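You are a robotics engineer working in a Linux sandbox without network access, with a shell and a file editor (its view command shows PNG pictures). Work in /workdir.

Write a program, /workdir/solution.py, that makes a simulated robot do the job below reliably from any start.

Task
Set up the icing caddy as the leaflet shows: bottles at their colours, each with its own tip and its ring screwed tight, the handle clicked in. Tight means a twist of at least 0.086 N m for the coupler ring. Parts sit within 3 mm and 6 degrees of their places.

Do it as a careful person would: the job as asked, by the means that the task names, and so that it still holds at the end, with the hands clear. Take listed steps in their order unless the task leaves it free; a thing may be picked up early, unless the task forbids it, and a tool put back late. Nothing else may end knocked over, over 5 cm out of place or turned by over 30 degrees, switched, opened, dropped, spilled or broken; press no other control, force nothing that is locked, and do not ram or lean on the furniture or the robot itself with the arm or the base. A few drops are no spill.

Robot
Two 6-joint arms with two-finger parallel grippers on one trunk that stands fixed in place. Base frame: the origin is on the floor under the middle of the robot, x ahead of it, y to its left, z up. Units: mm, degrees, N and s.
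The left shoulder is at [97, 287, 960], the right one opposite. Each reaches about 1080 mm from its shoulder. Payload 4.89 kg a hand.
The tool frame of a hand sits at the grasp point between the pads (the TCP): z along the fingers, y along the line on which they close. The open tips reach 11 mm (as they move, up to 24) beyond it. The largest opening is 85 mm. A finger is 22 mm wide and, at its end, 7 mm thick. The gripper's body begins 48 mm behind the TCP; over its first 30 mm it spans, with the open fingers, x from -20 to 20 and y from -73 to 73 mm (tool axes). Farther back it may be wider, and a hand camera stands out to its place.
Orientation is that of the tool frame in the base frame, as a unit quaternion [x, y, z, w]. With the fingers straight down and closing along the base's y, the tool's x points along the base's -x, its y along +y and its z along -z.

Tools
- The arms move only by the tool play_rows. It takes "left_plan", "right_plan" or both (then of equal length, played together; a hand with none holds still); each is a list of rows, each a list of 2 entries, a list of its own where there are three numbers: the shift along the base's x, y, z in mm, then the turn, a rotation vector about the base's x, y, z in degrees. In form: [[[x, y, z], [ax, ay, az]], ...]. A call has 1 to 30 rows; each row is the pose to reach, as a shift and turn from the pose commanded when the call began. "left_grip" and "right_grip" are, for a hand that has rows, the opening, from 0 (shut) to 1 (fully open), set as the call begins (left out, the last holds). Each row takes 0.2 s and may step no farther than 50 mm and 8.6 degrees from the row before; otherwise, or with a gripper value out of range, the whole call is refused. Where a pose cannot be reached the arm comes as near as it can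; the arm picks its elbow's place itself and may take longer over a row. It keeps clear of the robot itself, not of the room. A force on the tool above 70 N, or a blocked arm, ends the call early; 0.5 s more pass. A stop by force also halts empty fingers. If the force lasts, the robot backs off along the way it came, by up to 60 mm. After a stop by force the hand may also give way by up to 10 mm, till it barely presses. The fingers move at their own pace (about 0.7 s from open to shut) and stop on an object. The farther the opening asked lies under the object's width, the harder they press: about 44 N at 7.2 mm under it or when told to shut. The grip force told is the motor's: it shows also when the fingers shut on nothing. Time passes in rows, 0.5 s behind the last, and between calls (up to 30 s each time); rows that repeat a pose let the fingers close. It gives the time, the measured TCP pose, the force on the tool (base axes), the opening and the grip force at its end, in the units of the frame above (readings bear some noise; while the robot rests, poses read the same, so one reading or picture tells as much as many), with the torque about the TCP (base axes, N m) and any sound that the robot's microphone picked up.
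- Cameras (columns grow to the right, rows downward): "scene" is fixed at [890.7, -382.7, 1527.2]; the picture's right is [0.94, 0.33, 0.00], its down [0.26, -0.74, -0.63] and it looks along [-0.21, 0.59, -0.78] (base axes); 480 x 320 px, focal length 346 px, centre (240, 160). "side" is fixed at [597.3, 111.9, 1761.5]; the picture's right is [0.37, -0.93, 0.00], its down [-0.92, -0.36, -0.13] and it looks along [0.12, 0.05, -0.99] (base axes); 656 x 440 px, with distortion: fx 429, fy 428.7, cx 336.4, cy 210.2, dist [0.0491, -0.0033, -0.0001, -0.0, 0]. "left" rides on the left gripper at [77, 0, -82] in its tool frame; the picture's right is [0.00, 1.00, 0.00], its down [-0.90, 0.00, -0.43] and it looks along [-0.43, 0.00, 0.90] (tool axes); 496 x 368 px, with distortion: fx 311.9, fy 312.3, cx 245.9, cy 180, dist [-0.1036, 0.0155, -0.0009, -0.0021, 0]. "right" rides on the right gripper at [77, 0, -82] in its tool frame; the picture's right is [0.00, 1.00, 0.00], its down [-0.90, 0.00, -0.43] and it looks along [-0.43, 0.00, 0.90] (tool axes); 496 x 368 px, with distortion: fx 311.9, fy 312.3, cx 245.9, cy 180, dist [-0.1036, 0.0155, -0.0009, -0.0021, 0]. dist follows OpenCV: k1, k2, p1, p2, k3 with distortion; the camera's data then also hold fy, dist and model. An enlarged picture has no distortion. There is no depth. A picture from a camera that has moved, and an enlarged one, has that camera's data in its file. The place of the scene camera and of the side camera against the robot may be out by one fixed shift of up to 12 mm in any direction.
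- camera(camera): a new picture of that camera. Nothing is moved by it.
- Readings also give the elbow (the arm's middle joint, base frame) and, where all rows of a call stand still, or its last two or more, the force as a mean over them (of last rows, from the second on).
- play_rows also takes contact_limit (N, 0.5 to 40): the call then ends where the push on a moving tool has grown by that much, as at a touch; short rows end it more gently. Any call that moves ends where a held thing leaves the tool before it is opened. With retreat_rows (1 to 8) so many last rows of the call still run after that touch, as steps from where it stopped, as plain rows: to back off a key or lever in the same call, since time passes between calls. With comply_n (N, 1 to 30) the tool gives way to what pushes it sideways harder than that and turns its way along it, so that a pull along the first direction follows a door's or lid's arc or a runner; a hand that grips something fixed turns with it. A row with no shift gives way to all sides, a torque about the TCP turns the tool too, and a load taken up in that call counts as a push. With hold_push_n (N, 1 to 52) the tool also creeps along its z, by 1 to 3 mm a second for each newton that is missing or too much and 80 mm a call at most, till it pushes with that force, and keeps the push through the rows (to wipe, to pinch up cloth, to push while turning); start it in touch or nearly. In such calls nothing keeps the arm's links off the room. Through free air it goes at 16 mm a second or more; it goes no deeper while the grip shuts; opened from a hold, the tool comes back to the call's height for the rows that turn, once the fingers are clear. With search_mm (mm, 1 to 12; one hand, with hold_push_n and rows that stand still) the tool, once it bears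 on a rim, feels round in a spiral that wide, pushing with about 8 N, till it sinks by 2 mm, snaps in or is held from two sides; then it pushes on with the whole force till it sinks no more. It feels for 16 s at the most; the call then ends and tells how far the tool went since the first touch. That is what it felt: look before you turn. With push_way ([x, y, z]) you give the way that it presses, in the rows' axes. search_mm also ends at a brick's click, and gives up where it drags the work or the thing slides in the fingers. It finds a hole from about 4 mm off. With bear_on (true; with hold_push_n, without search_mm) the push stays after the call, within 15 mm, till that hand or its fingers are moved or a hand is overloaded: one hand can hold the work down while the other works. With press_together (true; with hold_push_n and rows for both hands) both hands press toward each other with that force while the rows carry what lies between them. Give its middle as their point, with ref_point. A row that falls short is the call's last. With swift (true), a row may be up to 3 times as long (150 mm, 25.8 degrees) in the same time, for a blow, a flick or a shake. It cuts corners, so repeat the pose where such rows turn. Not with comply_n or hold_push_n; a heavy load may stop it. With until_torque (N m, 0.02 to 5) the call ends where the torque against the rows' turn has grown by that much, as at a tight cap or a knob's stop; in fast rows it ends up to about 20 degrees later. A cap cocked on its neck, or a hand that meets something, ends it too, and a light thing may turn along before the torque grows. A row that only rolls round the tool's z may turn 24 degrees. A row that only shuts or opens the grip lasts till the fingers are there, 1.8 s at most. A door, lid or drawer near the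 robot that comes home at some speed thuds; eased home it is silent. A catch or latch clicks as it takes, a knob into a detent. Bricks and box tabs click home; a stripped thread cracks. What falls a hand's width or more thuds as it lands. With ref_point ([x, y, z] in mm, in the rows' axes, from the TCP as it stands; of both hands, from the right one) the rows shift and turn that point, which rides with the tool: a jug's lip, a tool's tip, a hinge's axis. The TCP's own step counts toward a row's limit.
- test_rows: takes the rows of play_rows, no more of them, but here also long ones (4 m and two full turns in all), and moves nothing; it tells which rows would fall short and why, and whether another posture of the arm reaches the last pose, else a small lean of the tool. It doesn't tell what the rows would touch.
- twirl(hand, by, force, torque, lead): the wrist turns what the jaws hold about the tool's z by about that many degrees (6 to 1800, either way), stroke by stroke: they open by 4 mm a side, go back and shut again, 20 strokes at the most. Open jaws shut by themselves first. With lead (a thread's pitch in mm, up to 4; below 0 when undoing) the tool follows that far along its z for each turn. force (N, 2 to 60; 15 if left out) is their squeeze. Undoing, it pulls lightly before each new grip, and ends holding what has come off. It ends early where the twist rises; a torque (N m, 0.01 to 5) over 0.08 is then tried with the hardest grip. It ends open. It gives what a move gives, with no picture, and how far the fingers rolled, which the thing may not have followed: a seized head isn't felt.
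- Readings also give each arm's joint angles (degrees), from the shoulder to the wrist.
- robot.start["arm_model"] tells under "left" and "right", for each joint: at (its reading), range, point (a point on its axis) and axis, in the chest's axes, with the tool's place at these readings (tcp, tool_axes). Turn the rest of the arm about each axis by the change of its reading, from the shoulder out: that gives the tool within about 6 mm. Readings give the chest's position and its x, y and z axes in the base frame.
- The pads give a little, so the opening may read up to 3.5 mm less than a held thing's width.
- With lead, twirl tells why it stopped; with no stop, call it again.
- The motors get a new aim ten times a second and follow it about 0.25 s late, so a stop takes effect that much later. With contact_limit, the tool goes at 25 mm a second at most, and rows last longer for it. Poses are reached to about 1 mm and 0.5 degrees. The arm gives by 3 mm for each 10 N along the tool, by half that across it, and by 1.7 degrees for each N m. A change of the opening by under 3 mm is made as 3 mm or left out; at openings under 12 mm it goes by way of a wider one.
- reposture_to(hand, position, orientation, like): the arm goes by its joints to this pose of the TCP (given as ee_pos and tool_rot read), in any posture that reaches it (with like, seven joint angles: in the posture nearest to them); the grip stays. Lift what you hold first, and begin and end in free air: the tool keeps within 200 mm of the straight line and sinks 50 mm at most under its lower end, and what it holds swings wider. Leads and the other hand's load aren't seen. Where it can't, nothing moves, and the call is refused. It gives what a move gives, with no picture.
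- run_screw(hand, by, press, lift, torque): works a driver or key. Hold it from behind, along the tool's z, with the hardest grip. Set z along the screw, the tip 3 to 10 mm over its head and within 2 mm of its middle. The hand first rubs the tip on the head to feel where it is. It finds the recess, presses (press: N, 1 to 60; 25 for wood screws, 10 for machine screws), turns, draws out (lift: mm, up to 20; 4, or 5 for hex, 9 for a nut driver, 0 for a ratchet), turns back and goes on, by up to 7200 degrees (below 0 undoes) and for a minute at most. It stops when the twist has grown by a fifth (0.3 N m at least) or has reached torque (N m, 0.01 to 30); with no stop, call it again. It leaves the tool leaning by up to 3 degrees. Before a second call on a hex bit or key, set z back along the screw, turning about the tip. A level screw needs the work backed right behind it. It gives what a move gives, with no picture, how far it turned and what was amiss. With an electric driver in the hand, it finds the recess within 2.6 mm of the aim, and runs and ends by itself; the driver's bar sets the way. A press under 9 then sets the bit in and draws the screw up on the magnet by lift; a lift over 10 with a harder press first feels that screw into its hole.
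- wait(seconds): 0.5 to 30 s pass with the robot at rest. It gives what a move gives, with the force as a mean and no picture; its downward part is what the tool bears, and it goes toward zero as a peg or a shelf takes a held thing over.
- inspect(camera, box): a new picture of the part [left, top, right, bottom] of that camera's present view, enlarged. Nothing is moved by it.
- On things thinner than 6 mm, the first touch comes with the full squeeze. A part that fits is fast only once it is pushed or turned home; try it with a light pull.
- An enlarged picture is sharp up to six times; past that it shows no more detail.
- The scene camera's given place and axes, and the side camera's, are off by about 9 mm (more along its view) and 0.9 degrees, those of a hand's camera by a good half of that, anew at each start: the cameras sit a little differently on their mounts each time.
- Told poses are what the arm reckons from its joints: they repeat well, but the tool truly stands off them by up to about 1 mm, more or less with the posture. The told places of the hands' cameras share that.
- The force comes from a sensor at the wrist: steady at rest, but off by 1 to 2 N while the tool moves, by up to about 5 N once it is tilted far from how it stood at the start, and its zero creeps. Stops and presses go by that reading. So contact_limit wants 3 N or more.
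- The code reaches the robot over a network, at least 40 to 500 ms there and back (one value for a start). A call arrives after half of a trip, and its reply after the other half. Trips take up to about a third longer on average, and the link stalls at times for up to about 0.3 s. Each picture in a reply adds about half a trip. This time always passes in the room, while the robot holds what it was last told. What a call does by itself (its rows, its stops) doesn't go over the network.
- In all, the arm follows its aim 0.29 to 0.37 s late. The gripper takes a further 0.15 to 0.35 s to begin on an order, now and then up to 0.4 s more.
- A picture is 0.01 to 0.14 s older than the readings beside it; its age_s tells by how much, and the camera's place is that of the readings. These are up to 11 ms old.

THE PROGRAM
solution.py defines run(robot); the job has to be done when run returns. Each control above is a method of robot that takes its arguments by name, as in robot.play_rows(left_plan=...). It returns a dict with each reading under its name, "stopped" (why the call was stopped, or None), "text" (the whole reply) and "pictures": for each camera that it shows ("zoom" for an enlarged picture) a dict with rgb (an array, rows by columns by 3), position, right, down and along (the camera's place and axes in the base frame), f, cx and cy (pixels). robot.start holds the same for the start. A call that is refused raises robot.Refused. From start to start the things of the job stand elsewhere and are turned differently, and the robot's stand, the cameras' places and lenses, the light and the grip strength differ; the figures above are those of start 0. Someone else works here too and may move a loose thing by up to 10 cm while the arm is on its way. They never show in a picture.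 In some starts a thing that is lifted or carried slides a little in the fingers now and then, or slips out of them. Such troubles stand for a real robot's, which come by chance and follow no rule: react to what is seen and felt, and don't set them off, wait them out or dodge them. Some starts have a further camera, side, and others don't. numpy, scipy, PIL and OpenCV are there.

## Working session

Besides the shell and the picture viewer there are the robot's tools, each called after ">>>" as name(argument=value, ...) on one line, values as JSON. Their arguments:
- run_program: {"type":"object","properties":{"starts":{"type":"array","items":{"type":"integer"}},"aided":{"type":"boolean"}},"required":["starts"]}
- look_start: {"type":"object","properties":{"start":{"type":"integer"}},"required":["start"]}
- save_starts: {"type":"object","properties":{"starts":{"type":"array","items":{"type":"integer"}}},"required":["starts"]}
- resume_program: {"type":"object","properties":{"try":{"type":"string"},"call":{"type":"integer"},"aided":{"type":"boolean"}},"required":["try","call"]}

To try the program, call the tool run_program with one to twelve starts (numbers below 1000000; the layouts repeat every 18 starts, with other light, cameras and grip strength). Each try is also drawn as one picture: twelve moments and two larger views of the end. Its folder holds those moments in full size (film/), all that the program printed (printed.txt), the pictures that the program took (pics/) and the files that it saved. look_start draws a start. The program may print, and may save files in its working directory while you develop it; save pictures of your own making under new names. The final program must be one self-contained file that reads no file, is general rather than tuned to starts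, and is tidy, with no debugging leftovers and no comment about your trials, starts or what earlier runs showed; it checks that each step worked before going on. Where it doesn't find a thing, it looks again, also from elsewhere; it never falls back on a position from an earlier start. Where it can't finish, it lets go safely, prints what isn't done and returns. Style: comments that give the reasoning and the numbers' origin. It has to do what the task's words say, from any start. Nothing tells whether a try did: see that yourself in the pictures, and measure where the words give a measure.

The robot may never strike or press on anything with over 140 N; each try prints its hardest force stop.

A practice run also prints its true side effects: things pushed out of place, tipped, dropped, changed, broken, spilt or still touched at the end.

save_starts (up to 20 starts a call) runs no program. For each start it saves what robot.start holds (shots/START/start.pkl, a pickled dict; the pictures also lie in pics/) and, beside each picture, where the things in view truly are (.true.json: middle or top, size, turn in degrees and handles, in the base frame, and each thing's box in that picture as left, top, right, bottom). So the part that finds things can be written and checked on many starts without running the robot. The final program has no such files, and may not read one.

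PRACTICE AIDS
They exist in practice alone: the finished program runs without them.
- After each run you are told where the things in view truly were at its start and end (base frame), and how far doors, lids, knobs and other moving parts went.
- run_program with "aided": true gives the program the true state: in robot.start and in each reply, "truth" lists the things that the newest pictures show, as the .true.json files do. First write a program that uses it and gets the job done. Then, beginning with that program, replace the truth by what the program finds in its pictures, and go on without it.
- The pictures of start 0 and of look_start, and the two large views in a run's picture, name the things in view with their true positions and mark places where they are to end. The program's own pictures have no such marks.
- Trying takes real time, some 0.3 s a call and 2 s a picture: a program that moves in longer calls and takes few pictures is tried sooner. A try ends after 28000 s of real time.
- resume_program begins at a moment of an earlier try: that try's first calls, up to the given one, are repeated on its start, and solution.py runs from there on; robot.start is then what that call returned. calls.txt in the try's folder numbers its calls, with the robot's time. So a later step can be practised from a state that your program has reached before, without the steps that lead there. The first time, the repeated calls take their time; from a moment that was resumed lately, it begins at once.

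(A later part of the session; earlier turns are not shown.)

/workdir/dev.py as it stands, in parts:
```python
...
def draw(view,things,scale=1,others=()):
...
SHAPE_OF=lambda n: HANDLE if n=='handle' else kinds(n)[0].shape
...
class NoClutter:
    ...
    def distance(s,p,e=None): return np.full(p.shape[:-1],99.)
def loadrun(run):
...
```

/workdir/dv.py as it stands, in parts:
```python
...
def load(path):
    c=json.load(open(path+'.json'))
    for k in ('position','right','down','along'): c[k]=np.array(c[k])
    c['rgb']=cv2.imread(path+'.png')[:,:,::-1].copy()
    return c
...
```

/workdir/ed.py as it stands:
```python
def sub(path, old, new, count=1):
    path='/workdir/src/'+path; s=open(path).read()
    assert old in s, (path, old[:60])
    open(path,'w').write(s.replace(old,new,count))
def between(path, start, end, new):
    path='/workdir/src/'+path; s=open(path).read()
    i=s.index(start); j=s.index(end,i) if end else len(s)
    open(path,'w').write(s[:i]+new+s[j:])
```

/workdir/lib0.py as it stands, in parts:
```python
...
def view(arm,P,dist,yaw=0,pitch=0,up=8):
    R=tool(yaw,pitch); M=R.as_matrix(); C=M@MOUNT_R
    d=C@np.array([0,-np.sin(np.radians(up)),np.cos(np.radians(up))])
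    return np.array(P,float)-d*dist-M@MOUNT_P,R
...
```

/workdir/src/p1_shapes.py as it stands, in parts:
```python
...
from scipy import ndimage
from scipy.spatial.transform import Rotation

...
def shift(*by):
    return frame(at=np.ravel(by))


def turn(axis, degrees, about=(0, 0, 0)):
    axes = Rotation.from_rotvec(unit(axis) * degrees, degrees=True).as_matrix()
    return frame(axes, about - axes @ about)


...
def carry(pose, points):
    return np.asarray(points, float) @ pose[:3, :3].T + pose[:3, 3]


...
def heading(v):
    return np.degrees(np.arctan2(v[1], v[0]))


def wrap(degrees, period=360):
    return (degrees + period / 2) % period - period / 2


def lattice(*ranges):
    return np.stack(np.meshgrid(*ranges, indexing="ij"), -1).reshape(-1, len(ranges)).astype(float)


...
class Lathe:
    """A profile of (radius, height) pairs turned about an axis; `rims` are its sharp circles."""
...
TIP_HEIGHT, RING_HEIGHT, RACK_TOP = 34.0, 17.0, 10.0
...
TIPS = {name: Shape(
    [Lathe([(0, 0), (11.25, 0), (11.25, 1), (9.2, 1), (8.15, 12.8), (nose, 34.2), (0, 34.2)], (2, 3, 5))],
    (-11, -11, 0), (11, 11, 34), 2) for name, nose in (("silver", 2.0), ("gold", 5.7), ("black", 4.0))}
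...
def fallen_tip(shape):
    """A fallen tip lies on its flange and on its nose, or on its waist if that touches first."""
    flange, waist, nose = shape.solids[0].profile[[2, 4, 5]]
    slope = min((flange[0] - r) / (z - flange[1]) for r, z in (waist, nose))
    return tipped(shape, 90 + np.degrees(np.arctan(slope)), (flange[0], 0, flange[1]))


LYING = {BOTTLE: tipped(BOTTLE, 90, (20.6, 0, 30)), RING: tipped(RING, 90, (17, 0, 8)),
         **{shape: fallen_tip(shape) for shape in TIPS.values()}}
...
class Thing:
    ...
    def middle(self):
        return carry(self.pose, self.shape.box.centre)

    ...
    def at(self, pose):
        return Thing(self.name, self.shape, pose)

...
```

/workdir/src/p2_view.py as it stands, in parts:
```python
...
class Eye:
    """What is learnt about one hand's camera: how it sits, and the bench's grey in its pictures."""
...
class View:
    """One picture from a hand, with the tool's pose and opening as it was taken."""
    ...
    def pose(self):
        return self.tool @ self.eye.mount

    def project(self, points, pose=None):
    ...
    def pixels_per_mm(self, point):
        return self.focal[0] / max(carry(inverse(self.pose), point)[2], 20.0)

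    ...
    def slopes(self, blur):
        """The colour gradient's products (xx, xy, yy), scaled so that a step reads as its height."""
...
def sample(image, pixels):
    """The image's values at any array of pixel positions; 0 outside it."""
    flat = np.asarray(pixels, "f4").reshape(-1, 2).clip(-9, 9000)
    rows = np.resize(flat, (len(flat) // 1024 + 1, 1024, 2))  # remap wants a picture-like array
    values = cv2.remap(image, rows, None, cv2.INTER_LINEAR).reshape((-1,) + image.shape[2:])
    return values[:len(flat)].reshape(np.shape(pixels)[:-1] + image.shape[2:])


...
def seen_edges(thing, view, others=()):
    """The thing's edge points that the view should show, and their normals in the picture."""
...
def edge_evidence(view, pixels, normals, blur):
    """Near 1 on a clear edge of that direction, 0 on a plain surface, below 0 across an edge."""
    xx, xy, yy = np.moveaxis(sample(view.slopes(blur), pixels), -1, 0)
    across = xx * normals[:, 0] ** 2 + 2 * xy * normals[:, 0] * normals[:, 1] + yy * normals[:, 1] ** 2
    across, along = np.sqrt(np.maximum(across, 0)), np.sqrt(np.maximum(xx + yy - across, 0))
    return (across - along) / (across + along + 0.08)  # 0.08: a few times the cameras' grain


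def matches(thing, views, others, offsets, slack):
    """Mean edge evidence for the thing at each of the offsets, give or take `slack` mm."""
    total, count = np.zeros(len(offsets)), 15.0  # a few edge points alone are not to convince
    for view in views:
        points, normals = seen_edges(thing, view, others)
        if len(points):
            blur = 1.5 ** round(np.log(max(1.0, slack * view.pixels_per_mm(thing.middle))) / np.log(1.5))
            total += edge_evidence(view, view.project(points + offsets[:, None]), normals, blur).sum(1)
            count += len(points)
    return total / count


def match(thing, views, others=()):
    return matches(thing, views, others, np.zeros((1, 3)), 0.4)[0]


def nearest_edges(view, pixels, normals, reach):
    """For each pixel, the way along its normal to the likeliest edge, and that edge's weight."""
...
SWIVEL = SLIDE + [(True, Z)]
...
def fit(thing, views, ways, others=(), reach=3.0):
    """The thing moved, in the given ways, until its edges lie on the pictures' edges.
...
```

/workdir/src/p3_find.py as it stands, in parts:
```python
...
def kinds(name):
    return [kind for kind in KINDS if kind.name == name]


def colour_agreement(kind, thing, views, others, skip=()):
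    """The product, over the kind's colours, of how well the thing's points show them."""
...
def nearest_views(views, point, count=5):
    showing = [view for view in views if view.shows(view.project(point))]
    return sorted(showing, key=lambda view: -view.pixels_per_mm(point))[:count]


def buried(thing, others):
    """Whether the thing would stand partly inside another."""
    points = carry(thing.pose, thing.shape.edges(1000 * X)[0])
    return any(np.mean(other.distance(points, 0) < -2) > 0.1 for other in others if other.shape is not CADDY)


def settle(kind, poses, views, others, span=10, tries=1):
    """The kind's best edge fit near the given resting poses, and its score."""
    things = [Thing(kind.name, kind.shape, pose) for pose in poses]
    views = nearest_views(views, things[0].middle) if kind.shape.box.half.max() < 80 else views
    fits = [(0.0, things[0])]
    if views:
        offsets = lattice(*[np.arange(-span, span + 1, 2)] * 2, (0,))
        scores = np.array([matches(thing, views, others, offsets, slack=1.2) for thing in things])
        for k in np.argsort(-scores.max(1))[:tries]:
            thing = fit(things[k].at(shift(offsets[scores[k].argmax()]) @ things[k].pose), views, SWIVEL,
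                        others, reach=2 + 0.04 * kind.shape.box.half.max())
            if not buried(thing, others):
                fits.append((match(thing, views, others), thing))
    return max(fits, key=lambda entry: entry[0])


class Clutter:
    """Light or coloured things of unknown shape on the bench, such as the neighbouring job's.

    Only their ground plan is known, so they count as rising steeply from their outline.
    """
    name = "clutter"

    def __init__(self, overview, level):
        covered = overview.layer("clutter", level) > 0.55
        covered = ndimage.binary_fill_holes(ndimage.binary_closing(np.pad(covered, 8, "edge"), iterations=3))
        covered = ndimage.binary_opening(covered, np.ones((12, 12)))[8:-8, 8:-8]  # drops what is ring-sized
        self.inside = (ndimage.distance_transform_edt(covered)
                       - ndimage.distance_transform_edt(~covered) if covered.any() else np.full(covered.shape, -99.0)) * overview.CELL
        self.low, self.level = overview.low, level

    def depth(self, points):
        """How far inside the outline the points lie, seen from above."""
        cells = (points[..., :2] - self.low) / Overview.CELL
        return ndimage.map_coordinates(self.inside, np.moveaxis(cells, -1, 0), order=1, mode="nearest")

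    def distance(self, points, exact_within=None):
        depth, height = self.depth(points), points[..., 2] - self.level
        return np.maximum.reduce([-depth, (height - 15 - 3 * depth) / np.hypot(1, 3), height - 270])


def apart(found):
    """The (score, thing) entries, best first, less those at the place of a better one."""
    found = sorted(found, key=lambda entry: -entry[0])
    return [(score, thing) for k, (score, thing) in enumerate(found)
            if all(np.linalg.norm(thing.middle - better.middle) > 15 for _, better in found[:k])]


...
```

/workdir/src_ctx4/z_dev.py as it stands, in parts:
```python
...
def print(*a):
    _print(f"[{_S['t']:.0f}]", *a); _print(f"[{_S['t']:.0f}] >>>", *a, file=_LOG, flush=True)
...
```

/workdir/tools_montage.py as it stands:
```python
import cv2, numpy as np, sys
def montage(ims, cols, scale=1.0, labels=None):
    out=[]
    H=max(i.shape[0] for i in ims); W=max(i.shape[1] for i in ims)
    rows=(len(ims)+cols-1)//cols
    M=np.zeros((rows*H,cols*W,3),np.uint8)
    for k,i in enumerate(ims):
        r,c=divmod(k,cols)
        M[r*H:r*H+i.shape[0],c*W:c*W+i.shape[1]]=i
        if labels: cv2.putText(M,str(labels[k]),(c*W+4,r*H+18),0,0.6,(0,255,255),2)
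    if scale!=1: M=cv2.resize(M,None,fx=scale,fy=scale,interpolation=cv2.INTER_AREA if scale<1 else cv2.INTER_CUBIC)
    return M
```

```bash
cd /workdir && sed -n 112,116p runs/019_start13/log.txt | cut -c1-250; cat > t_x.py <<'EOF'
from dev import *
V,job=loadrun('019_start13')
ims=[]
for t in (217,598,909,932,1058,1234):
    vs=[v for v in V if v.dist is None and t-8<=v.t<=t+0.5][-2:]
    for v in vs:
        th=v.things.get('silver tip')
        ims.append(cv2.resize(draw(v,[]),(372,276)))
        if v.truth: print(t,[(x['centre'],x['tilt'],x['yaw']) for x in v.truth if 'silver' in x['name']])
cv2.imwrite('v/a.png',montage(ims,4))
EOF
python t_x.py
```

```text
[909] TAKE silver tip left cost 15.7 open 32 lean 43 yaw -172 -> lean 62 yaw -0 [836.1 264.8 834.5]
[922]   refit silver tip d [ 0.1 -0.2  0. ] turn [-0.   0.   0.1] m 0.34 #100
[932]     l [731.1 -34.1 767.4] F [ 0.6 -1.1  2.3] Tz 0.08 w 10.5 g 0.7 | stopped in row 1 (left hand): the held thing left the tool; the commanded pose is now the measured one 
[932] >>> Setback: the fingers didn't close on the silver tip.
[1007]   close pink ring [691.2  17.5 748.5] tilt 0 edges 0.53 colour 0.79
217 [([744.0, -32.0, 747.0], 105, 102.0)]
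217 [([744.0, -32.0, 747.0], 105, 102.0)]
598 [([744.0, -32.0, 747.0], 105, 102.0)]
598 [([744.0, -32.0, 747.0], 105, 102.0)]
909 [([744.0, -32.0, 747.0], 105, 102.0)]
909 [([744.0, -32.0, 747.0], 105, 102.0)]
1058 [([748.0, -31.0, 747.0], 105, 104.0)]
1058 [([748.0, -31.0, 747.0], 105, 104.0)]
1234 [([748.0, -31.0, 747.0], 105, 104.0)]
1234 [([748.0, -31.0, 747.0], 105, 104.0)]
```

View /workdir/v/a.png

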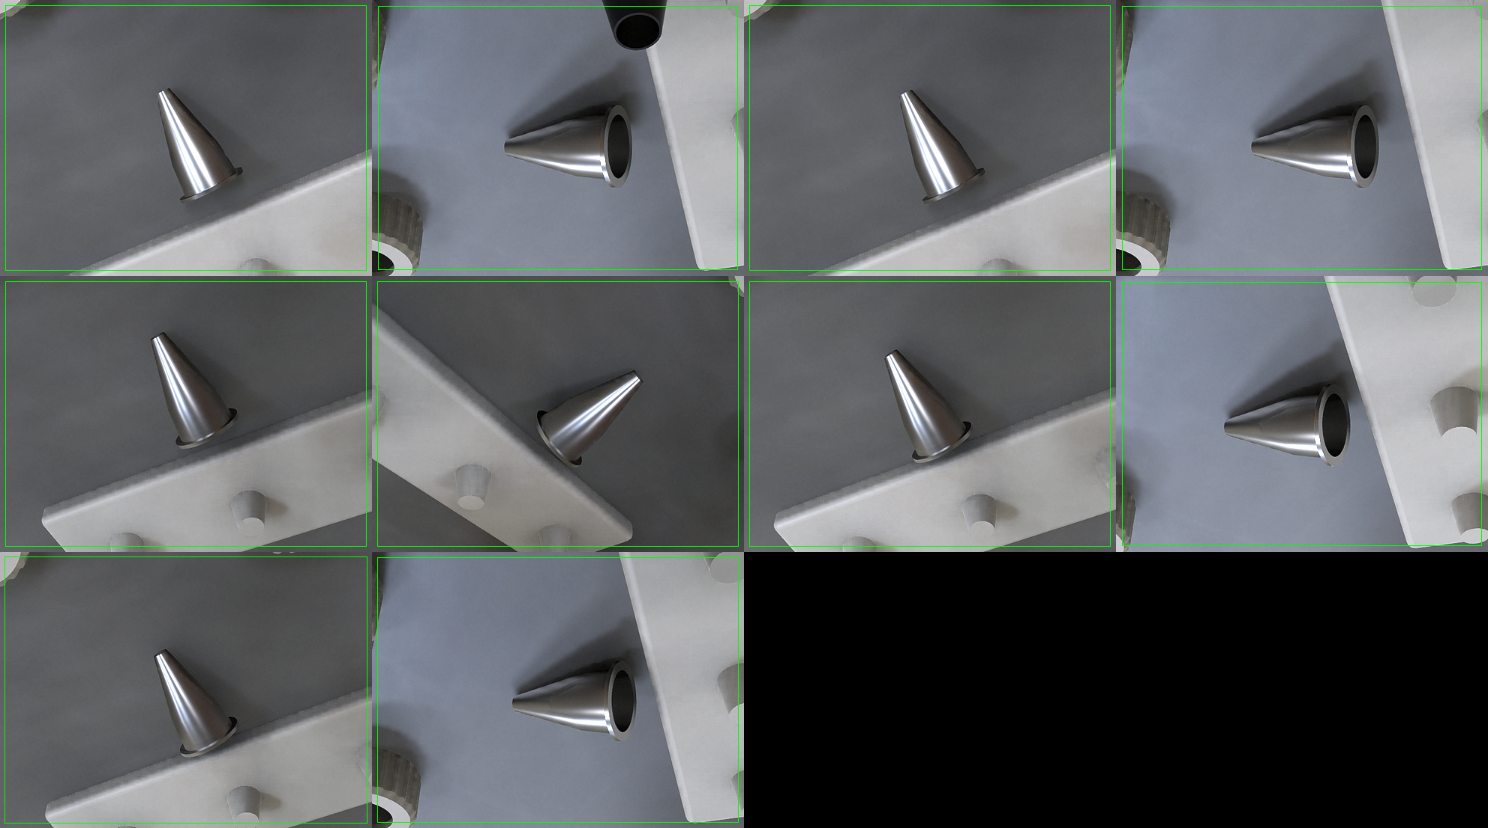

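```bash
cd /workdir && cat > t_x.py <<'EOF'
from dev import *
V,job=loadrun('019_start13'); b=job.bench
ims=[]
kind,=kinds('silver tip')
for t in (217,598,752,909,1058,1234,1430,1549):
    vs=[v for v in V if v.dist is None and t-8<=v.t<=t+0.5][-2:]
    th=vs[0].things['silver tip']; others=[x for n,x in vs[0].things.items() if n!='silver tip']
    tr=[x for x in vs[-1].truth if 'silver' in x['name']][0]
    base=np.r_[th.middle[:2],b.level]
    t0=time.time()
    e,f=settle(kind,[shift(base)@s for s in kind.stances],vs,others,span=14,tries=6)
    best=[]
    for hd in (tr['yaw'],):
        g=Thing('silver tip',kind.shape,shift(*tr['centre'][:2],b.level)@turn(Z,hd)@LYING[kind.shape])
        g=fit(g,vs,SWIVEL,others,reach=1.5); best.append((match(g,vs,others),g))
    e2,g=best[0]
    print(t,'seed',th.middle,round(th.tilt),'found',f.middle,round(heading(f.pose[:3,2])),round(e,2),'true fit',g.middle,round(heading(g.pose[:3,2])),round(e2,2),round(time.time()-t0,1))
    if t in(598,1058,1234,1430):
        for v in vs: ims.append(cv2.resize(draw(v,[f]),(372,276)))
        for v in vs: ims.append(cv2.resize(draw(v,[g]),(372,276)))
cv2.imwrite('v/a.png',montage(ims,4))
EOF
python t_x.py
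```

```text
217 seed [743.76 -30.54 746.8 ] 105 found [743.9  -31.72 746.8 ] -173 0.35 true fit [743.38 -32.15 746.8 ] 101 -0.08 0.5
598 seed [743.61 -30.23 746.8 ] 105 found [744.4  -31.58 746.8 ] -173 0.3 true fit [743.66 -32.14 746.8 ] 100 -0.08 0.5
752 seed [755.34 -22.58 746.8 ] 105 found [743.43 -30.37 746.8 ] -168 0.32 true fit [744.14 -32.25 746.8 ] 100 -0.07 0.5
909 seed [756.24 -33.72 746.8 ] 105 found [743.37 -31.82 746.8 ] -172 0.41 true fit [744.12 -32.13 746.8 ] 101 -0.08 0.5
1058 seed [756.06 -28.37 746.8 ] 105 found [749.5  -25.48 746.8 ] -176 0.21 true fit [748.18 -31.58 746.8 ] 103 -0.08 0.5
1234 seed [746.9  -29.16 746.8 ] 105 found [750.79 -29.55 746.8 ] -165 0.3 true fit [748.   -31.17 746.8 ] 106 -0.07 0.5
1430 seed [746.59 -28.95 746.8 ] 105 found [749.48 -26.35 746.8 ] -175 0.24 true fit [748.32 -31.38 746.8 ] 104 -0.07 0.5
1549 seed [756.1  -34.66 746.8 ] 105 found [747.45 -31.48 746.8 ] -170 0.39 true fit [748.33 -30.93 746.8 ] 104 -0.06 0.5
```

View /workdir/v/a.png

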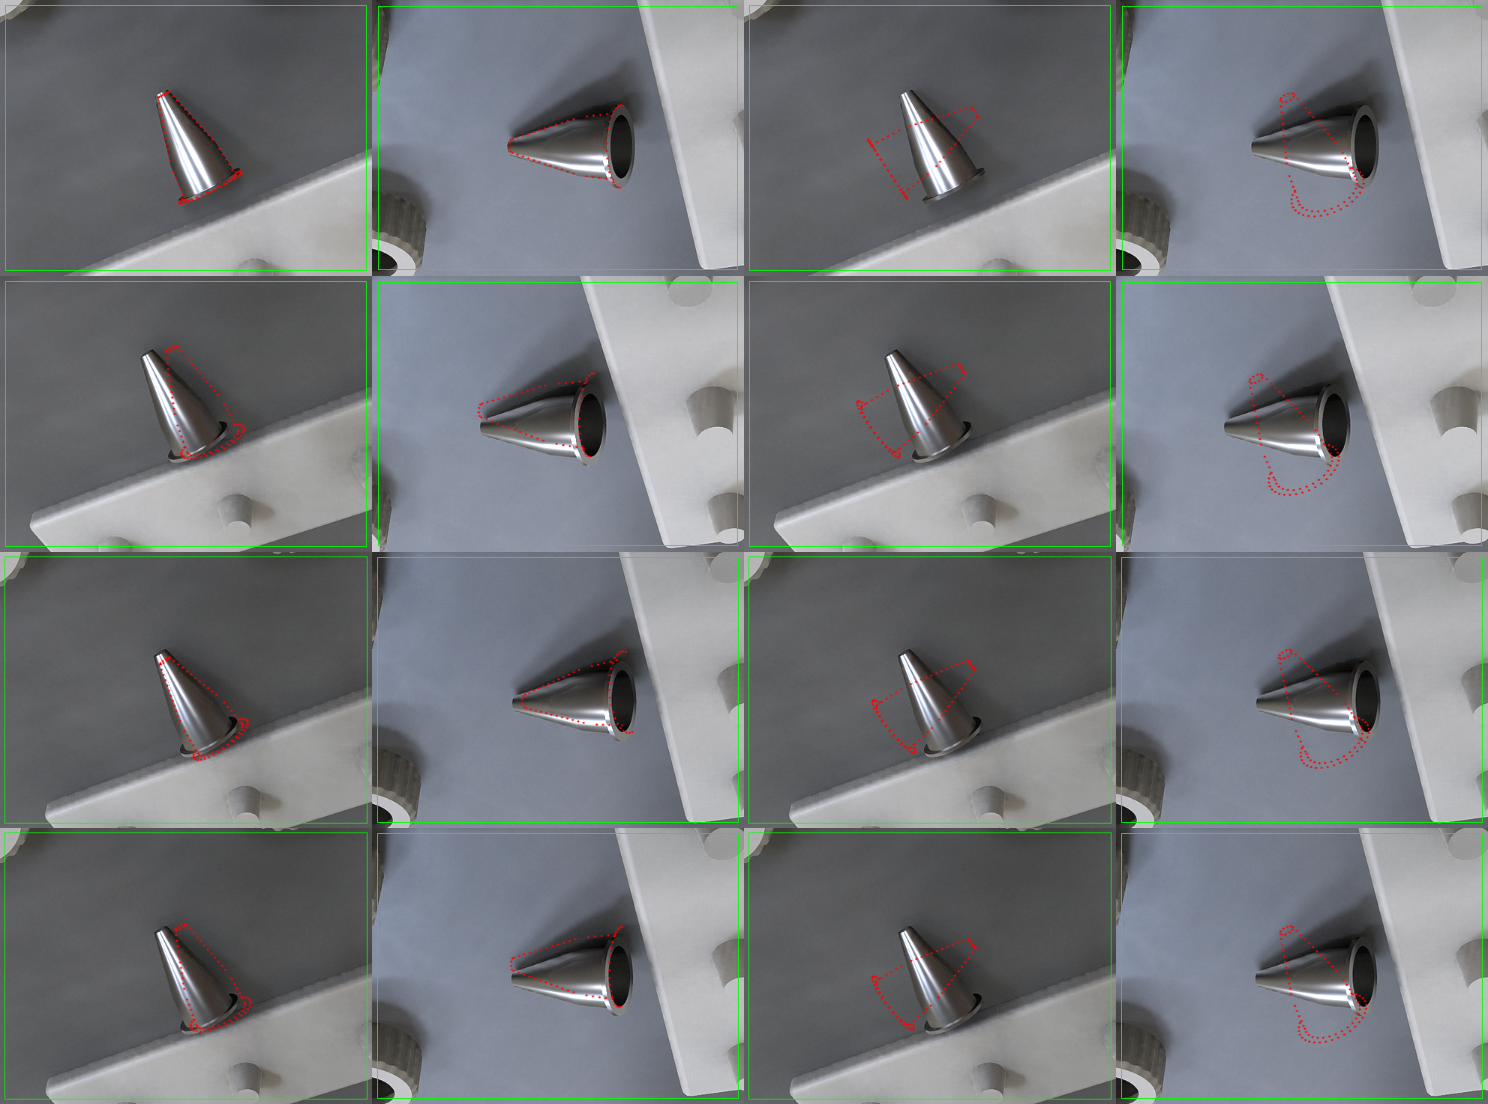

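```bash
cd /workdir && ls runs | tr '\n' ' '; cat > mkclose.py <<'EOF'
# collects close-look pairs of all aided runs into data/close_<run>.pkl
from dev import *
import re,os
for run in sorted(glob.glob('runs/0*')):
    tag=run.split('/')[1]; out=f'data/close_{tag}.pkl'
    if os.path.exists(out) or not os.path.exists(run+'/dev.pkl') or int(tag[:3])<17: continue
    d=pickle.load(open(run+'/dev.pkl','rb')); L=[]; seen=set()
    for l in open(run+'/log.txt'):
        m=re.match(r'\[(\d+)\]\s+close (\w+ \w+) ',l)
        if m and (m.group(1),m.group(2)) not in seen:
            seen.add((m.group(1),m.group(2))); t=int(m.group(1)); name=m.group(2)
            vs=[v for v in d['views'] if 'dist' not in v['pic'] and v['t']<=t+0.5 and v['opening']>80 and name in v['things']][-2:]
            if len(vs)==2 and vs[-1]['truth'] and np.allclose(vs[0]['things'][name],vs[1]['things'][name]): L.append((t,name,vs))
    pickle.dump((L,d['eyes'],d['level']),open(out,'wb')); print(tag,len(L),end='; ')
EOF
python mkclose.py; cat >> dev.py <<'EOF'
def close_cases(pat='*'):
    for f in sorted(glob.glob(f'/workdir/data/close_{pat}.pkl')):
        L,eyes,level=pickle.load(open(f,'rb'))
        for t,name,vs in L:
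            V=[]
            for v in vs:
                e=Eye(); e.mount,e.grey=eyes[v['side']]; e.calibrated=True
                pic=dict(v['pic'],rgb=cv2.imdecode(v['pic']['rgb'],1)); V.append(View(pic,v['tool'],v['opening'],e))
            things={n:Thing(n,SHAPE_OF(n),p) for n,p in vs[0]['things'].items()}; seed=things.pop(name)
            key='ring' if 'ring' in name else name.replace(' ',' icing ')
            tr=[x for x in vs[-1]['truth'] if key in x['name'] and np.linalg.norm(x['centre']-seed.middle)<25]
            yield f.split('close_')[1][:-4]+f'@{t}',name,seed,V,things,level,(tr[0] if tr else None)
EOF
python - <<'EOF'
from dev import *
import collections
C=collections.Counter((n.split()[1] if 'ring' in n else n, None if tr is None else round(tr['tilt']/30)*30) for tag,n,s,V,th,l,tr in close_cases())
print(C)
EOF
```

```text
002_start0 003_start0 004_start3 005_start0 006_start5 007_start5 008_start5 009_start5 011_start18 012_start19 012_start20 012_start21 012_start22 012_start23 012_start24 012_start25 012_start26 012_start27 013_start28 013_start29 013_start30 013_start31 013_start32 013_start33 013_start34 013_start35 014_start36 014_start41 014_start43 015_start5 016_start5 017_start0 017_start1 017_start2 017_start3 017_start4 017_start6 018_start0 018_start1 018_start2 018_start3 018_start4 018_start6 019_start10 019_start11 019_start12 019_start13 019_start14 019_start2 019_start3 019_start7 019_start8 019_start9 017_start0 17; 017_start1 13; 017_start2 16; 017_start3 4; 017_start4 42; 017_start6 41; 018_start0 4; 018_start1 4; 018_start2 4; 018_start3 3; 018_start4 3; 018_start6 3; 019_start10 11; 019_start11 14; 019_start13 58; 019_start14 7; 019_start2 62; 019_start3 10; 019_start7 9; Counter({('ring', 0): 102, ('silver tip', None): 50, ('silver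 tip', 0): 42, ('gold tip', 0): 38, ('black tip', 0): 35, ('gold tip', 90): 33, ('black tip', 90): 16, ('silver tip', 120): 9})
```

```bash
cd /workdir && cat > t_close.py <<'EOF'
from dev import *
import collections
def identify0(name,seed,close,things,level):
    others=list(things.values()); base=np.r_[seed.middle[:2],level]
    levels=(0,RACK_TOP) if things['rack'].distance(base[None])[0]<12 else (0,)
    fits=[]
    for kind in kinds(name):
        poses=[shift(base+l*Z)@s for l in levels for s in kind.stances]
        edges,thing=settle(kind,poses,close,others,span=14,tries=6)
        fits.append((edges*np.sqrt(colour_agreement(kind,thing,close,others,('busy','calm'))),thing))
    return apart(fits)[0]
def evaluate(identify,pat='*',sel=lambda tag,name,tr:True,show=True):
    R=collections.defaultdict(list); t0=time.time(); bad=[]
    for tag,name,seed,V,things,level,tr in close_cases(pat):
        if not sel(tag,name,tr): continue
        s,th=identify(name,seed,V,things,level)
        key=('ring' if 'ring' in name else name, None if tr is None else tr['tilt']>45)
        e=0 if tr is None else np.linalg.norm((th.middle-tr['centre'])[:2]); da=0
        if tr is not None:
            da=abs(th.tilt-tr['tilt'])
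            if tr['tilt']>45 and 'tip' in name: da=max(da,abs(wrap(heading(th.pose[:3,2])-tr['yaw']-90,180)))
        R[key].append((s,e,da))
        if tr is not None and (e>2 or da>8 or s<0.3): bad.append(f'{tag} {name} s{s:.2f} e{e:.1f} a{da:.0f}')
    for k in sorted(R,key=str):
        a=np.array(R[k]); print(k,len(a),'score',np.percentile(a[:,0],[0,10,50,100]),'err',np.percentile(a[:,1],[50,90,100]),'ang',np.percentile(a[:,2],[50,100]))
    print(round(time.time()-t0),'s;',len(bad),'bad',bad[:6] if show else '')
SEL=lambda tag,name,tr: 'tip' in name and (tr is None or tr['tilt']>45 or hash(tag)%3==0 or 'silver' in name)
if __name__=='__main__':
    evaluate(identify0,sel=SEL)
EOF
PYTHONHASHSEED=0 python t_close.py
```

```text
('black tip', False) 11 score [0.53 0.55 0.57 0.62] err [0.27 1.05 2.03] ang [0. 0.]
('black tip', True) 16 score [0.39 0.41 0.44 0.51] err [0.79 1.07 1.14] ang [2.86 3.27]
('gold tip', False) 13 score [0.43 0.45 0.47 0.5 ] err [0.59 1.2  1.22] ang [0. 0.]
('gold tip', True) 33 score [0.37 0.37 0.39 0.44] err [0.76 1.02 1.78] ang [ 3.54 89.04]
('silver tip', False) 42 score [0.22 0.37 0.46 0.5 ] err [ 0.32  1.18 12.02] ang [0. 0.]
('silver tip', None) 50 score [0.01 0.03 0.11 0.36] err [0. 0. 0.] ang [0. 0.]
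('silver tip', True) 9 score [0.18 0.2  0.26 0.31] err [1.73 6.31 8.68] ang [ 4.61 44.84]
85 s; 21 bad ['017_start1@614 black tip s0.53 e2.0 a0', '017_start4@1028 silver tip s0.30 e1.6 a0', '017_start6@445 silver tip s0.22 e12.0 a0', '019_start13@217 silver tip s0.28 e0.3 a5', '019_start13@598 silver tip s0.24 e0.6 a5', '019_start13@752 silver tip s0.26 e1.7 a0']
```

```bash
cd /workdir && sed -i "/da=max(da,abs(wrap/d" t_close.py && cat > t_x.py <<'EOF'
from t_close import *
ims=[]
for tag,name,seed,V,things,level,tr in close_cases():
    if name!='silver tip' or tag.startswith('019_start13') and tr: continue
    s,th=identify0(name,seed,V,things,level)
    if (tr is None and s>0.2) or (tr is not None and s<0.37):
        print(tag,round(s,2),th.middle,round(th.tilt),tr and tr['centre'])
        for v in V: ims.append(cv2.resize(draw(v,[th]),(310,230)))
cv2.imwrite('v/a.png',montage(ims[:24],6))
EOF
python t_x.py
```

```text
017_start1@80 0.36 [973.86  75.49 758.13] 0 [973.0, 75.0, 757.0]
017_start1@461 0.37 [974.02  75.47 758.13] 0 [973.0, 75.0, 757.0]
017_start1@634 0.31 [973.93  75.74 758.13] 0 [973.0, 75.0, 757.0]
017_start4@1028 0.3 [844.05  26.59 767.15] 0 [844.0, 25.0, 767.0]
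017_start6@445 0.22 [853.99  13.15 756.85] 0 [856.0, 25.0, 767.0]
017_start6@476 0.25 [1047.62 -180.72  746.66] 105 None
017_start6@806 0.36 [1046.34 -180.04  746.66] 105 None
017_start6@890 0.26 [1048.94 -181.31  746.66] 105 None
```

View /workdir/v/a.png

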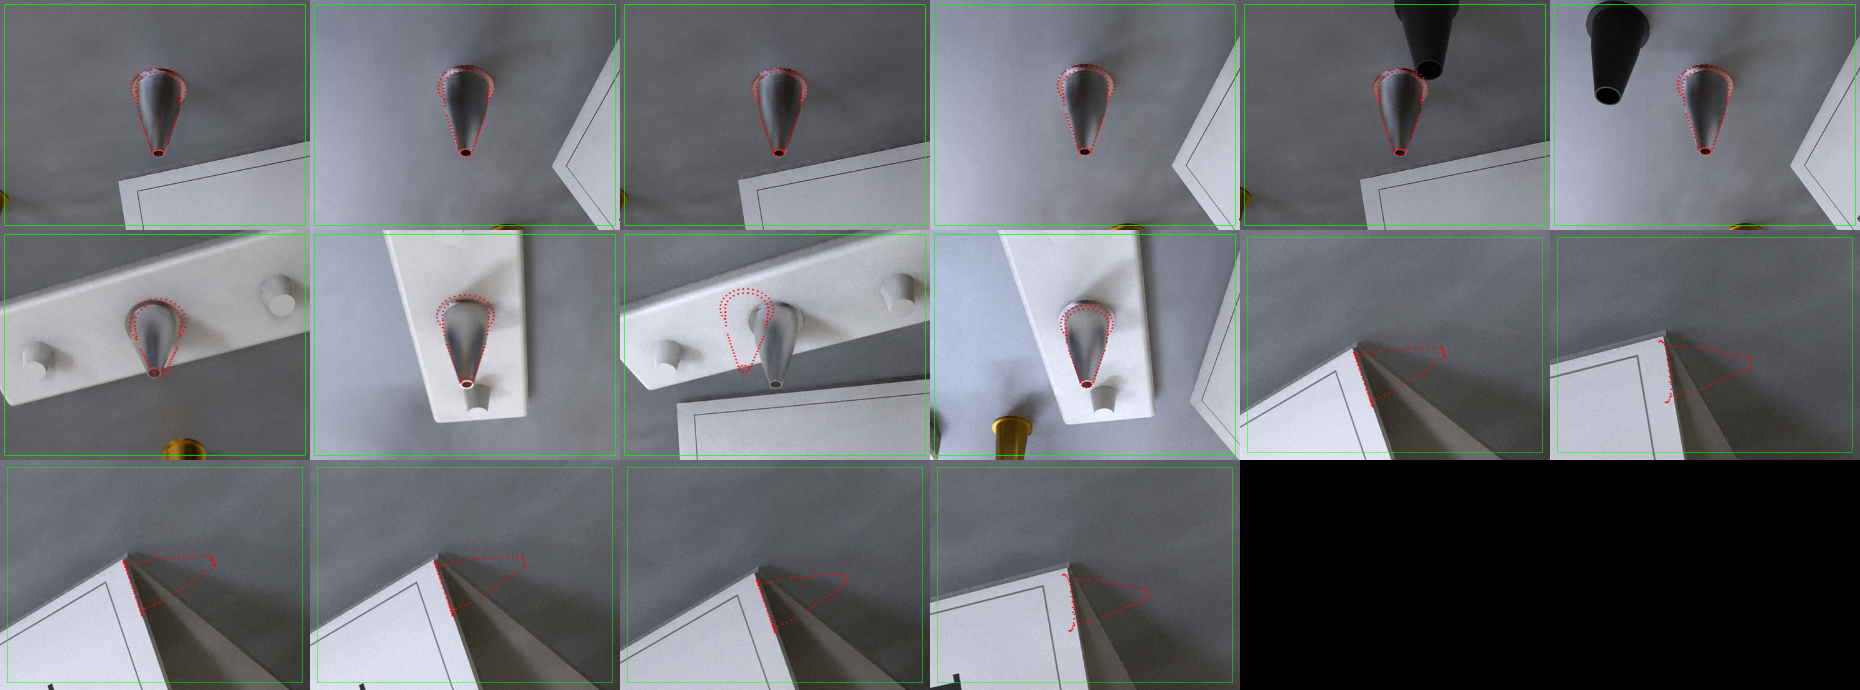

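```bash
cd /workdir && cat > t_x.py <<'EOF'
import t_close,dev,sys
from t_close import *
G=dev.__dict__
P=dict(floor=0.08,side=0,d=3,rims=0)
def across_of(view,pixels,normals,blur):
    xx, xy, yy = np.moveaxis(sample(view.slopes(blur), pixels), -1, 0)
    a = xx * normals[:, 0] ** 2 + 2 * xy * normals[:, 0] * normals[:, 1] + yy * normals[:, 1] ** 2
    return np.sqrt(np.maximum(a, 0)), np.sqrt(np.maximum(xx + yy - a, 0))
def ev(view,pixels,normals,blur):
    a,l=across_of(view,pixels,normals,blur)
    if P['side']:
        s=np.minimum(*[across_of(view,pixels+k*P['d']*blur*normals,normals,blur)[0] for k in(-1,1)])
        l=np.maximum(l,P['side']*s)
    return (a-l)/(a+l+P['floor'])
G['edge_evidence']=ev
def setrims(k):
    for n,sh in TIPS.items():
        nose=sh.solids[0].profile[-2][0]
        prof=[(0,0),(8.2,0),(11.25,0),(11.25,1),(9.2,1),(8.15,12.8),(nose,34.2),(0,34.2)]
        sh.solids[0]=Lathe(prof,{0:(3,4,6),1:(1,3,4,6),2:(1,2,3,4,6),3:(1,2,3,6)}[k])
SEL2=lambda tag,name,tr: name=='silver tip' and (tr is None and hash(tag)%2==0 or tr is not None and tr['tilt']>45 or tag[:10] in('017_start6','017_start1') and hash(tag)%2==0 or tag in('017_start6@445','017_start6@806','017_start4@1028'))
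for kw in eval(sys.argv[1]):
    P.update(kw); setrims(P['rims']); print(P); evaluate(identify0,sel=SEL2,show=False)
EOF
export PYTHONHASHSEED=0; (python t_x.py "[dict(rims=1),dict(rims=2),dict(rims=3),dict(rims=2,floor=0.03)]" > /tmp/a.txt &  python t_x.py "[dict(rims=2,side=1),dict(rims=2,side=1,floor=0.03),dict(rims=2,side=1,floor=0.03,d=2),dict(rims=2,side=1,floor=0.015)]" > /tmp/b.txt; wait); cat /tmp/a.txt /tmp/b.txt
```

```text
{'floor': 0.08, 'side': 0, 'd': 3, 'rims': 1}
('silver tip', False) 10 score [0.22 0.29 0.38 0.46] err [ 1.06  2.63 12.02] ang [0. 0.]
('silver tip', None) 22 score [0.   0.01 0.07 0.37] err [0. 0. 0.] ang [0. 0.]
('silver tip', True) 9 score [0.22 0.22 0.31 0.4 ] err [0.66 3.12 3.81] ang [0.28 0.28]
26 s; 5 bad 
{'floor': 0.08, 'side': 0, 'd': 3, 'rims': 2}
('silver tip', False) 10 score [0.32 0.36 0.45 0.47] err [0.37 1.2  1.3 ] ang [0. 0.]
('silver tip', None) 22 score [0.   0.   0.02 0.33] err [0. 0. 0.] ang [0. 0.]
('silver tip', True) 9 score [0.29 0.3  0.33 0.38] err [0.62 0.83 1.01] ang [0.28 0.28]
30 s; 1 bad 
{'floor': 0.08, 'side': 0, 'd': 3, 'rims': 3}
('silver tip', False) 10 score [0.34 0.37 0.46 0.47] err [0.38 1.22 1.28] ang [0. 0.]
('silver tip', None) 22 score [0.   0.   0.02 0.48] err [0. 0. 0.] ang [0. 0.]
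('silver tip', True) 9 score [0.14 0.21 0.33 0.39] err [ 0.62  4.56 16.83] ang [0.28 0.28]
27 s; 2 bad 
{'floor': 0.03, 'side': 0, 'd': 3, 'rims': 2}
('silver tip', False) 10 score [0.35 0.38 0.48 0.54] err [0.69 1.37 2.01] ang [0. 0.]
('silver tip', None) 22 score [0.   0.   0.03 0.39] err [0. 0. 0.] ang [0. 0.]
('silver tip', True) 9 score [0.33 0.34 0.37 0.43] err [0.62 0.83 1.01] ang [0.28 0.28]
29 s; 1 bad 
{'floor': 0.08, 'side': 1, 'd': 3, 'rims': 2}
('silver tip', False) 10 score [0.27 0.3  0.37 0.39] err [0.37 1.2  1.3 ] ang [0. 0.]
('silver tip', None) 22 score [0.   0.   0.03 0.32] err [0. 0. 0.] ang [0. 0.]
('silver tip', True) 9 score [0.08 0.16 0.26 0.33] err [0.62 3.39 8.19] ang [0.28 0.28]
33 s; 9 bad 
{'floor': 0.03, 'side': 1, 'd': 3, 'rims': 2}
('silver tip', False) 10 score [0.21 0.3  0.41 0.44] err [ 0.69  2.37 11.98] ang [0. 0.]
('silver tip', None) 22 score [0.   0.01 0.04 0.38] err [0. 0. 0.] ang [0. 0.]
('silver tip', True) 9 score [0.09 0.22 0.29 0.37] err [0.58 2.15 8.19] ang [0.28 0.28]
33 s; 6 bad 
{'floor': 0.03, 'side': 1, 'd': 2, 'rims': 2}
('silver tip', False) 10 score [0.17 0.18 0.22 0.35] err [ 6.61 12.09 12.1 ] ang [0. 0.]
('silver tip', None) 22 score [0.   0.   0.02 0.31] err [0. 0. 0.] ang [0. 0.]
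('silver tip', True) 9 score [0.11 0.17 0.24 0.32] err [0.62 2.93 5.89] ang [0.28 0.28]
32 s; 14 bad 
{'floor': 0.015, 'side': 1, 'd': 2, 'rims': 2}
('silver tip', False) 10 score [0.1  0.16 0.23 0.36] err [ 6.61 12.42 15.24] ang [  0.   104.72]
('silver tip', None) 22 score [0.   0.   0.02 0.33] err [0. 0. 0.] ang [0. 0.]
('silver tip', True) 9 score [0.19 0.24 0.28 0.33] err [0.62 1.06 2.19] ang [0.28 0.28]
30 s; 13 bad 
```

```bash
cd /workdir && python - <<'EOF'
from ed import *
sub('p1_shapes.py','''[Lathe([(0, 0), (11.25, 0), (11.25, 1), (9.2, 1), (8.15, 12.8), (nose, 34.2), (0, 34.2)], (2, 3, 5))],''','''[Lathe([(0, 0), (8.2, 0), (11.25, 0), (11.25, 1), (9.2, 1), (8.15, 12.8), (nose, 34.2), (0, 34.2)],
           (1, 2, 3, 4, 6))],''')
sub('p1_shapes.py','profile[[2, 4, 5]]','profile[[3, 5, 6]]')
EOF
cat > t_x.py <<'EOF'
import t_close,dev,sys
from t_close import *
G=dev.__dict__
P=dict(floor=0.08,dedupe=0,busy=0)
def ev(view,pixels,normals,blur):
    xx, xy, yy = np.moveaxis(sample(view.slopes(blur), pixels), -1, 0)
    a = xx * normals[:, 0] ** 2 + 2 * xy * normals[:, 0] * normals[:, 1] + yy * normals[:, 1] ** 2
    a,l=np.sqrt(np.maximum(a, 0)), np.sqrt(np.maximum(xx + yy - a, 0))
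    return (a-l)/(a+l+P['floor'])
G['edge_evidence']=ev
se=G['seen_edges']
def se2(thing,view,others=()):
    p,n=se(thing,view,others)
    if P['dedupe'] and len(p):
        c=np.round(view.project(p)/(P['dedupe']*thing.shape.pitch*view.pixels_per_mm(thing.middle)))
        k=np.unique(c,axis=0,return_index=True)[1]; return p[k],n[k]
    return p,n
G['seen_edges']=se2
def ident(name,seed,close,things,level):
    s,th=identify0(name,seed,close,things,level)
    if P['busy']:
        tot=[]
        for v in close:
            z=v.pixels_per_mm(th.middle); xx,_,yy=np.moveaxis(v.slopes(1.5**round(np.log(z*P['busy'])/np.log(1.5))),-1,0)
            tot.append(sample(cv2.GaussianBlur(np.sqrt(xx+yy).clip(0,0.4),(0,0),2.5*z*P['busy']),v.project(carry(th.pose,lattice((-3,3),(-3,3),(8,14,20))))).mean())
        s=np.mean(tot)
    return s,th
SEL2=lambda tag,name,tr: name=='silver tip' and (tr is None and hash(tag)%2==0 or tr is not None and tr['tilt']>45 or tag[:10] in('017_start6','017_start1') and hash(tag)%2==0 or tag in('017_start6@445','017_start6@806','017_start4@1028'))
for kw in eval(sys.argv[1]):
    P.update(kw); print(P); evaluate(ident,sel=SEL2,show=False)
EOF
export PYTHONHASHSEED=0; (python t_x.py "[dict(dedupe=0.5),dict(dedupe=0.8),dict(dedupe=0.8,floor=0.04)]" > /tmp/a.txt &  python t_x.py "[dict(dedupe=1.2,floor=0.04),dict(dedupe=0.8,busy=1),dict(busy=0.5)]" > /tmp/b.txt; wait); cat /tmp/a.txt /tmp/b.txt
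```

```text
{'floor': 0.08, 'dedupe': 0.5, 'busy': 0}
('silver tip', False) 10 score [0.33 0.35 0.44 0.47] err [0.37 1.18 1.32] ang [0. 0.]
('silver tip', None) 22 score [0.   0.02 0.08 0.35] err [0. 0. 0.] ang [0. 0.]
('silver tip', True) 9 score [0.19 0.28 0.34 0.39] err [0.6  2.06 6.86] ang [0.28 0.28]
28 s; 2 bad 
{'floor': 0.08, 'dedupe': 0.8, 'busy': 0}
('silver tip', False) 10 score [0.31 0.34 0.42 0.48] err [0.38 1.25 1.36] ang [0. 0.]
('silver tip', None) 22 score [0.01 0.02 0.09 0.26] err [0. 0. 0.] ang [0. 0.]
('silver tip', True) 9 score [0.24 0.25 0.35 0.4 ] err [0.6  2.34 5.05] ang [0.28 0.28]
27 s; 2 bad 
{'floor': 0.04, 'dedupe': 0.8, 'busy': 0}
('silver tip', False) 10 score [0.35 0.39 0.47 0.53] err [0.38 1.25 1.36] ang [0. 0.]
('silver tip', None) 22 score [0.01 0.02 0.1  0.28] err [0. 0. 0.] ang [0. 0.]
('silver tip', True) 9 score [0.28 0.29 0.39 0.44] err [0.6  5.23 5.93] ang [0.28 0.28]
27 s; 2 bad 
{'floor': 0.04, 'dedupe': 1.2, 'busy': 0}
('silver tip', False) 10 score [0.37 0.4  0.46 0.5 ] err [0.37 1.38 1.41] ang [0. 0.]
('silver tip', None) 22 score [0.   0.01 0.1  0.25] err [0. 0. 0.] ang [0. 0.]
('silver tip', True) 9 score [0.26 0.32 0.4  0.43] err [0.6  1.23 2.85] ang [0.28 0.28]
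26 s; 1 bad 
{'floor': 0.04, 'dedupe': 0.8, 'busy': 1}
('silver tip', False) 10 score [0.18 0.18 0.2  0.23] err [0.38 1.25 1.36] ang [0. 0.]
('silver tip', None) 22 score [0.03 0.08 0.17 0.2 ] err [0. 0. 0.] ang [0. 0.]
('silver tip', True) 9 score [0.22 0.23 0.27 0.32] err [0.6  5.23 5.93] ang [0.28 0.28]
27 s; 18 bad 
{'floor': 0.04, 'dedupe': 0.8, 'busy': 0.5}
('silver tip', False) 10 score [0.12 0.12 0.13 0.14] err [0.38 1.25 1.36] ang [0. 0.]
('silver tip', None) 22 score [0.02 0.07 0.1  0.15] err [0. 0. 0.] ang [0. 0.]
('silver tip', True) 9 score [0.15 0.16 0.22 0.25] err [0.6  5.23 5.93] ang [0.28 0.28]
28 s; 19 bad 
```

```bash
cd /workdir && python - <<'EOF'
from ed import *
sub('p2_view.py','''    return (across - along) / (across + along + 0.08)  # 0.08: a few times the cameras' grain''','''    grain = max(0.08 / blur, 0.04)  # a few times what plain bench shows at that blur
    return (across - along) / (across + along + grain)''')
between('p2_view.py','def matches(','def match(','''def matches(thing, views, others, offsets, slack):
    """Mean edge evidence for the thing at each of the offsets, give or take `slack` mm."""
    total, count = np.zeros(len(offsets)), 10.0  # a few edge points alone are not to convince
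    for view in views:
        points, normals = seen_edges(thing, view, others)
        if len(points):
            scale = view.pixels_per_mm(thing.middle)
            blur = 1.5 ** round(np.log(max(1.0, slack * scale)) / np.log(1.5))
            # Points that crowd together, as on a rim seen edge on, share one vote.
            flat = view.project(points) / (scale * thing.shape.pitch)
            votes = 1 / np.exp(-2 * cdist(flat, flat, "sqeuclidean")).sum(1)
            total += edge_evidence(view, view.project(points + offsets[:, None]), normals, blur) @ votes
            count += votes.sum()
    return total / count


''')
sub('p1_shapes.py','from scipy.spatial.transform','from scipy.spatial.distance import cdist\nfrom scipy.spatial.transform')
between('p3_find.py','def settle(','class Clutter','''def slid(thing, views, others, span, step):
    """The thing where its edges match best within `span` mm on the level, and that match."""
    offsets = lattice(*[np.arange(-span, span + 0.1, step)] * 2, (0,))
    scores = matches(thing, views, others, offsets, slack=0.6 * step)
    return scores.max(), thing.at(shift(offsets[scores.argmax()]) @ thing.pose)


def settle(kind, poses, views, others, span=10, tries=1):
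    """The kind's best edge fit near the given resting poses, and its score."""
    things = [Thing(kind.name, kind.shape, pose) for pose in poses]
    size, fits = kind.shape.box.half.max(), [(0.0, things[0])]
    views = nearest_views(views, things[0].middle) if size < 80 else views
    rough = sorted([slid(thing, views, others, span, 2) for thing in things if views], key=lambda entry: -entry[0])
    for _, thing in rough[:tries]:
        thing = fit(slid(thing, views, others, 6, 1)[1], views, SWIVEL, others, reach=1.5 + 0.04 * size)
        if not buried(thing, others):
            fits.append((match(thing, views, others), thing))
    return max(fits, key=lambda entry: entry[0])


''')
EOF
export PYTHONHASHSEED=0; python t_close.py
```

```text
('black tip', False) 11 score [0.57 0.57 0.61 0.65] err [0.29 0.97 2.06] ang [0. 0.]
('black tip', True) 16 score [0.47 0.52 0.55 0.57] err [0.26 0.35 0.43] ang [0.32 0.32]
('gold tip', False) 13 score [0.45 0.46 0.5  0.53] err [0.61 1.28 1.33] ang [0. 0.]
('gold tip', True) 33 score [0.45 0.47 0.48 0.53] err [0.36 0.68 1.31] ang [0.51 0.51]
('silver tip', False) 42 score [0.34 0.42 0.48 0.51] err [0.31 1.07 1.58] ang [0. 0.]
('silver tip', None) 50 score [0.   0.02 0.09 0.24] err [0. 0. 0.] ang [0. 0.]
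('silver tip', True) 9 score [0.34 0.35 0.39 0.43] err [0.62 0.72 0.78] ang [0.28 0.28]
124 s; 1 bad ['017_start1@614 black tip s0.57 e2.1 a0']
```

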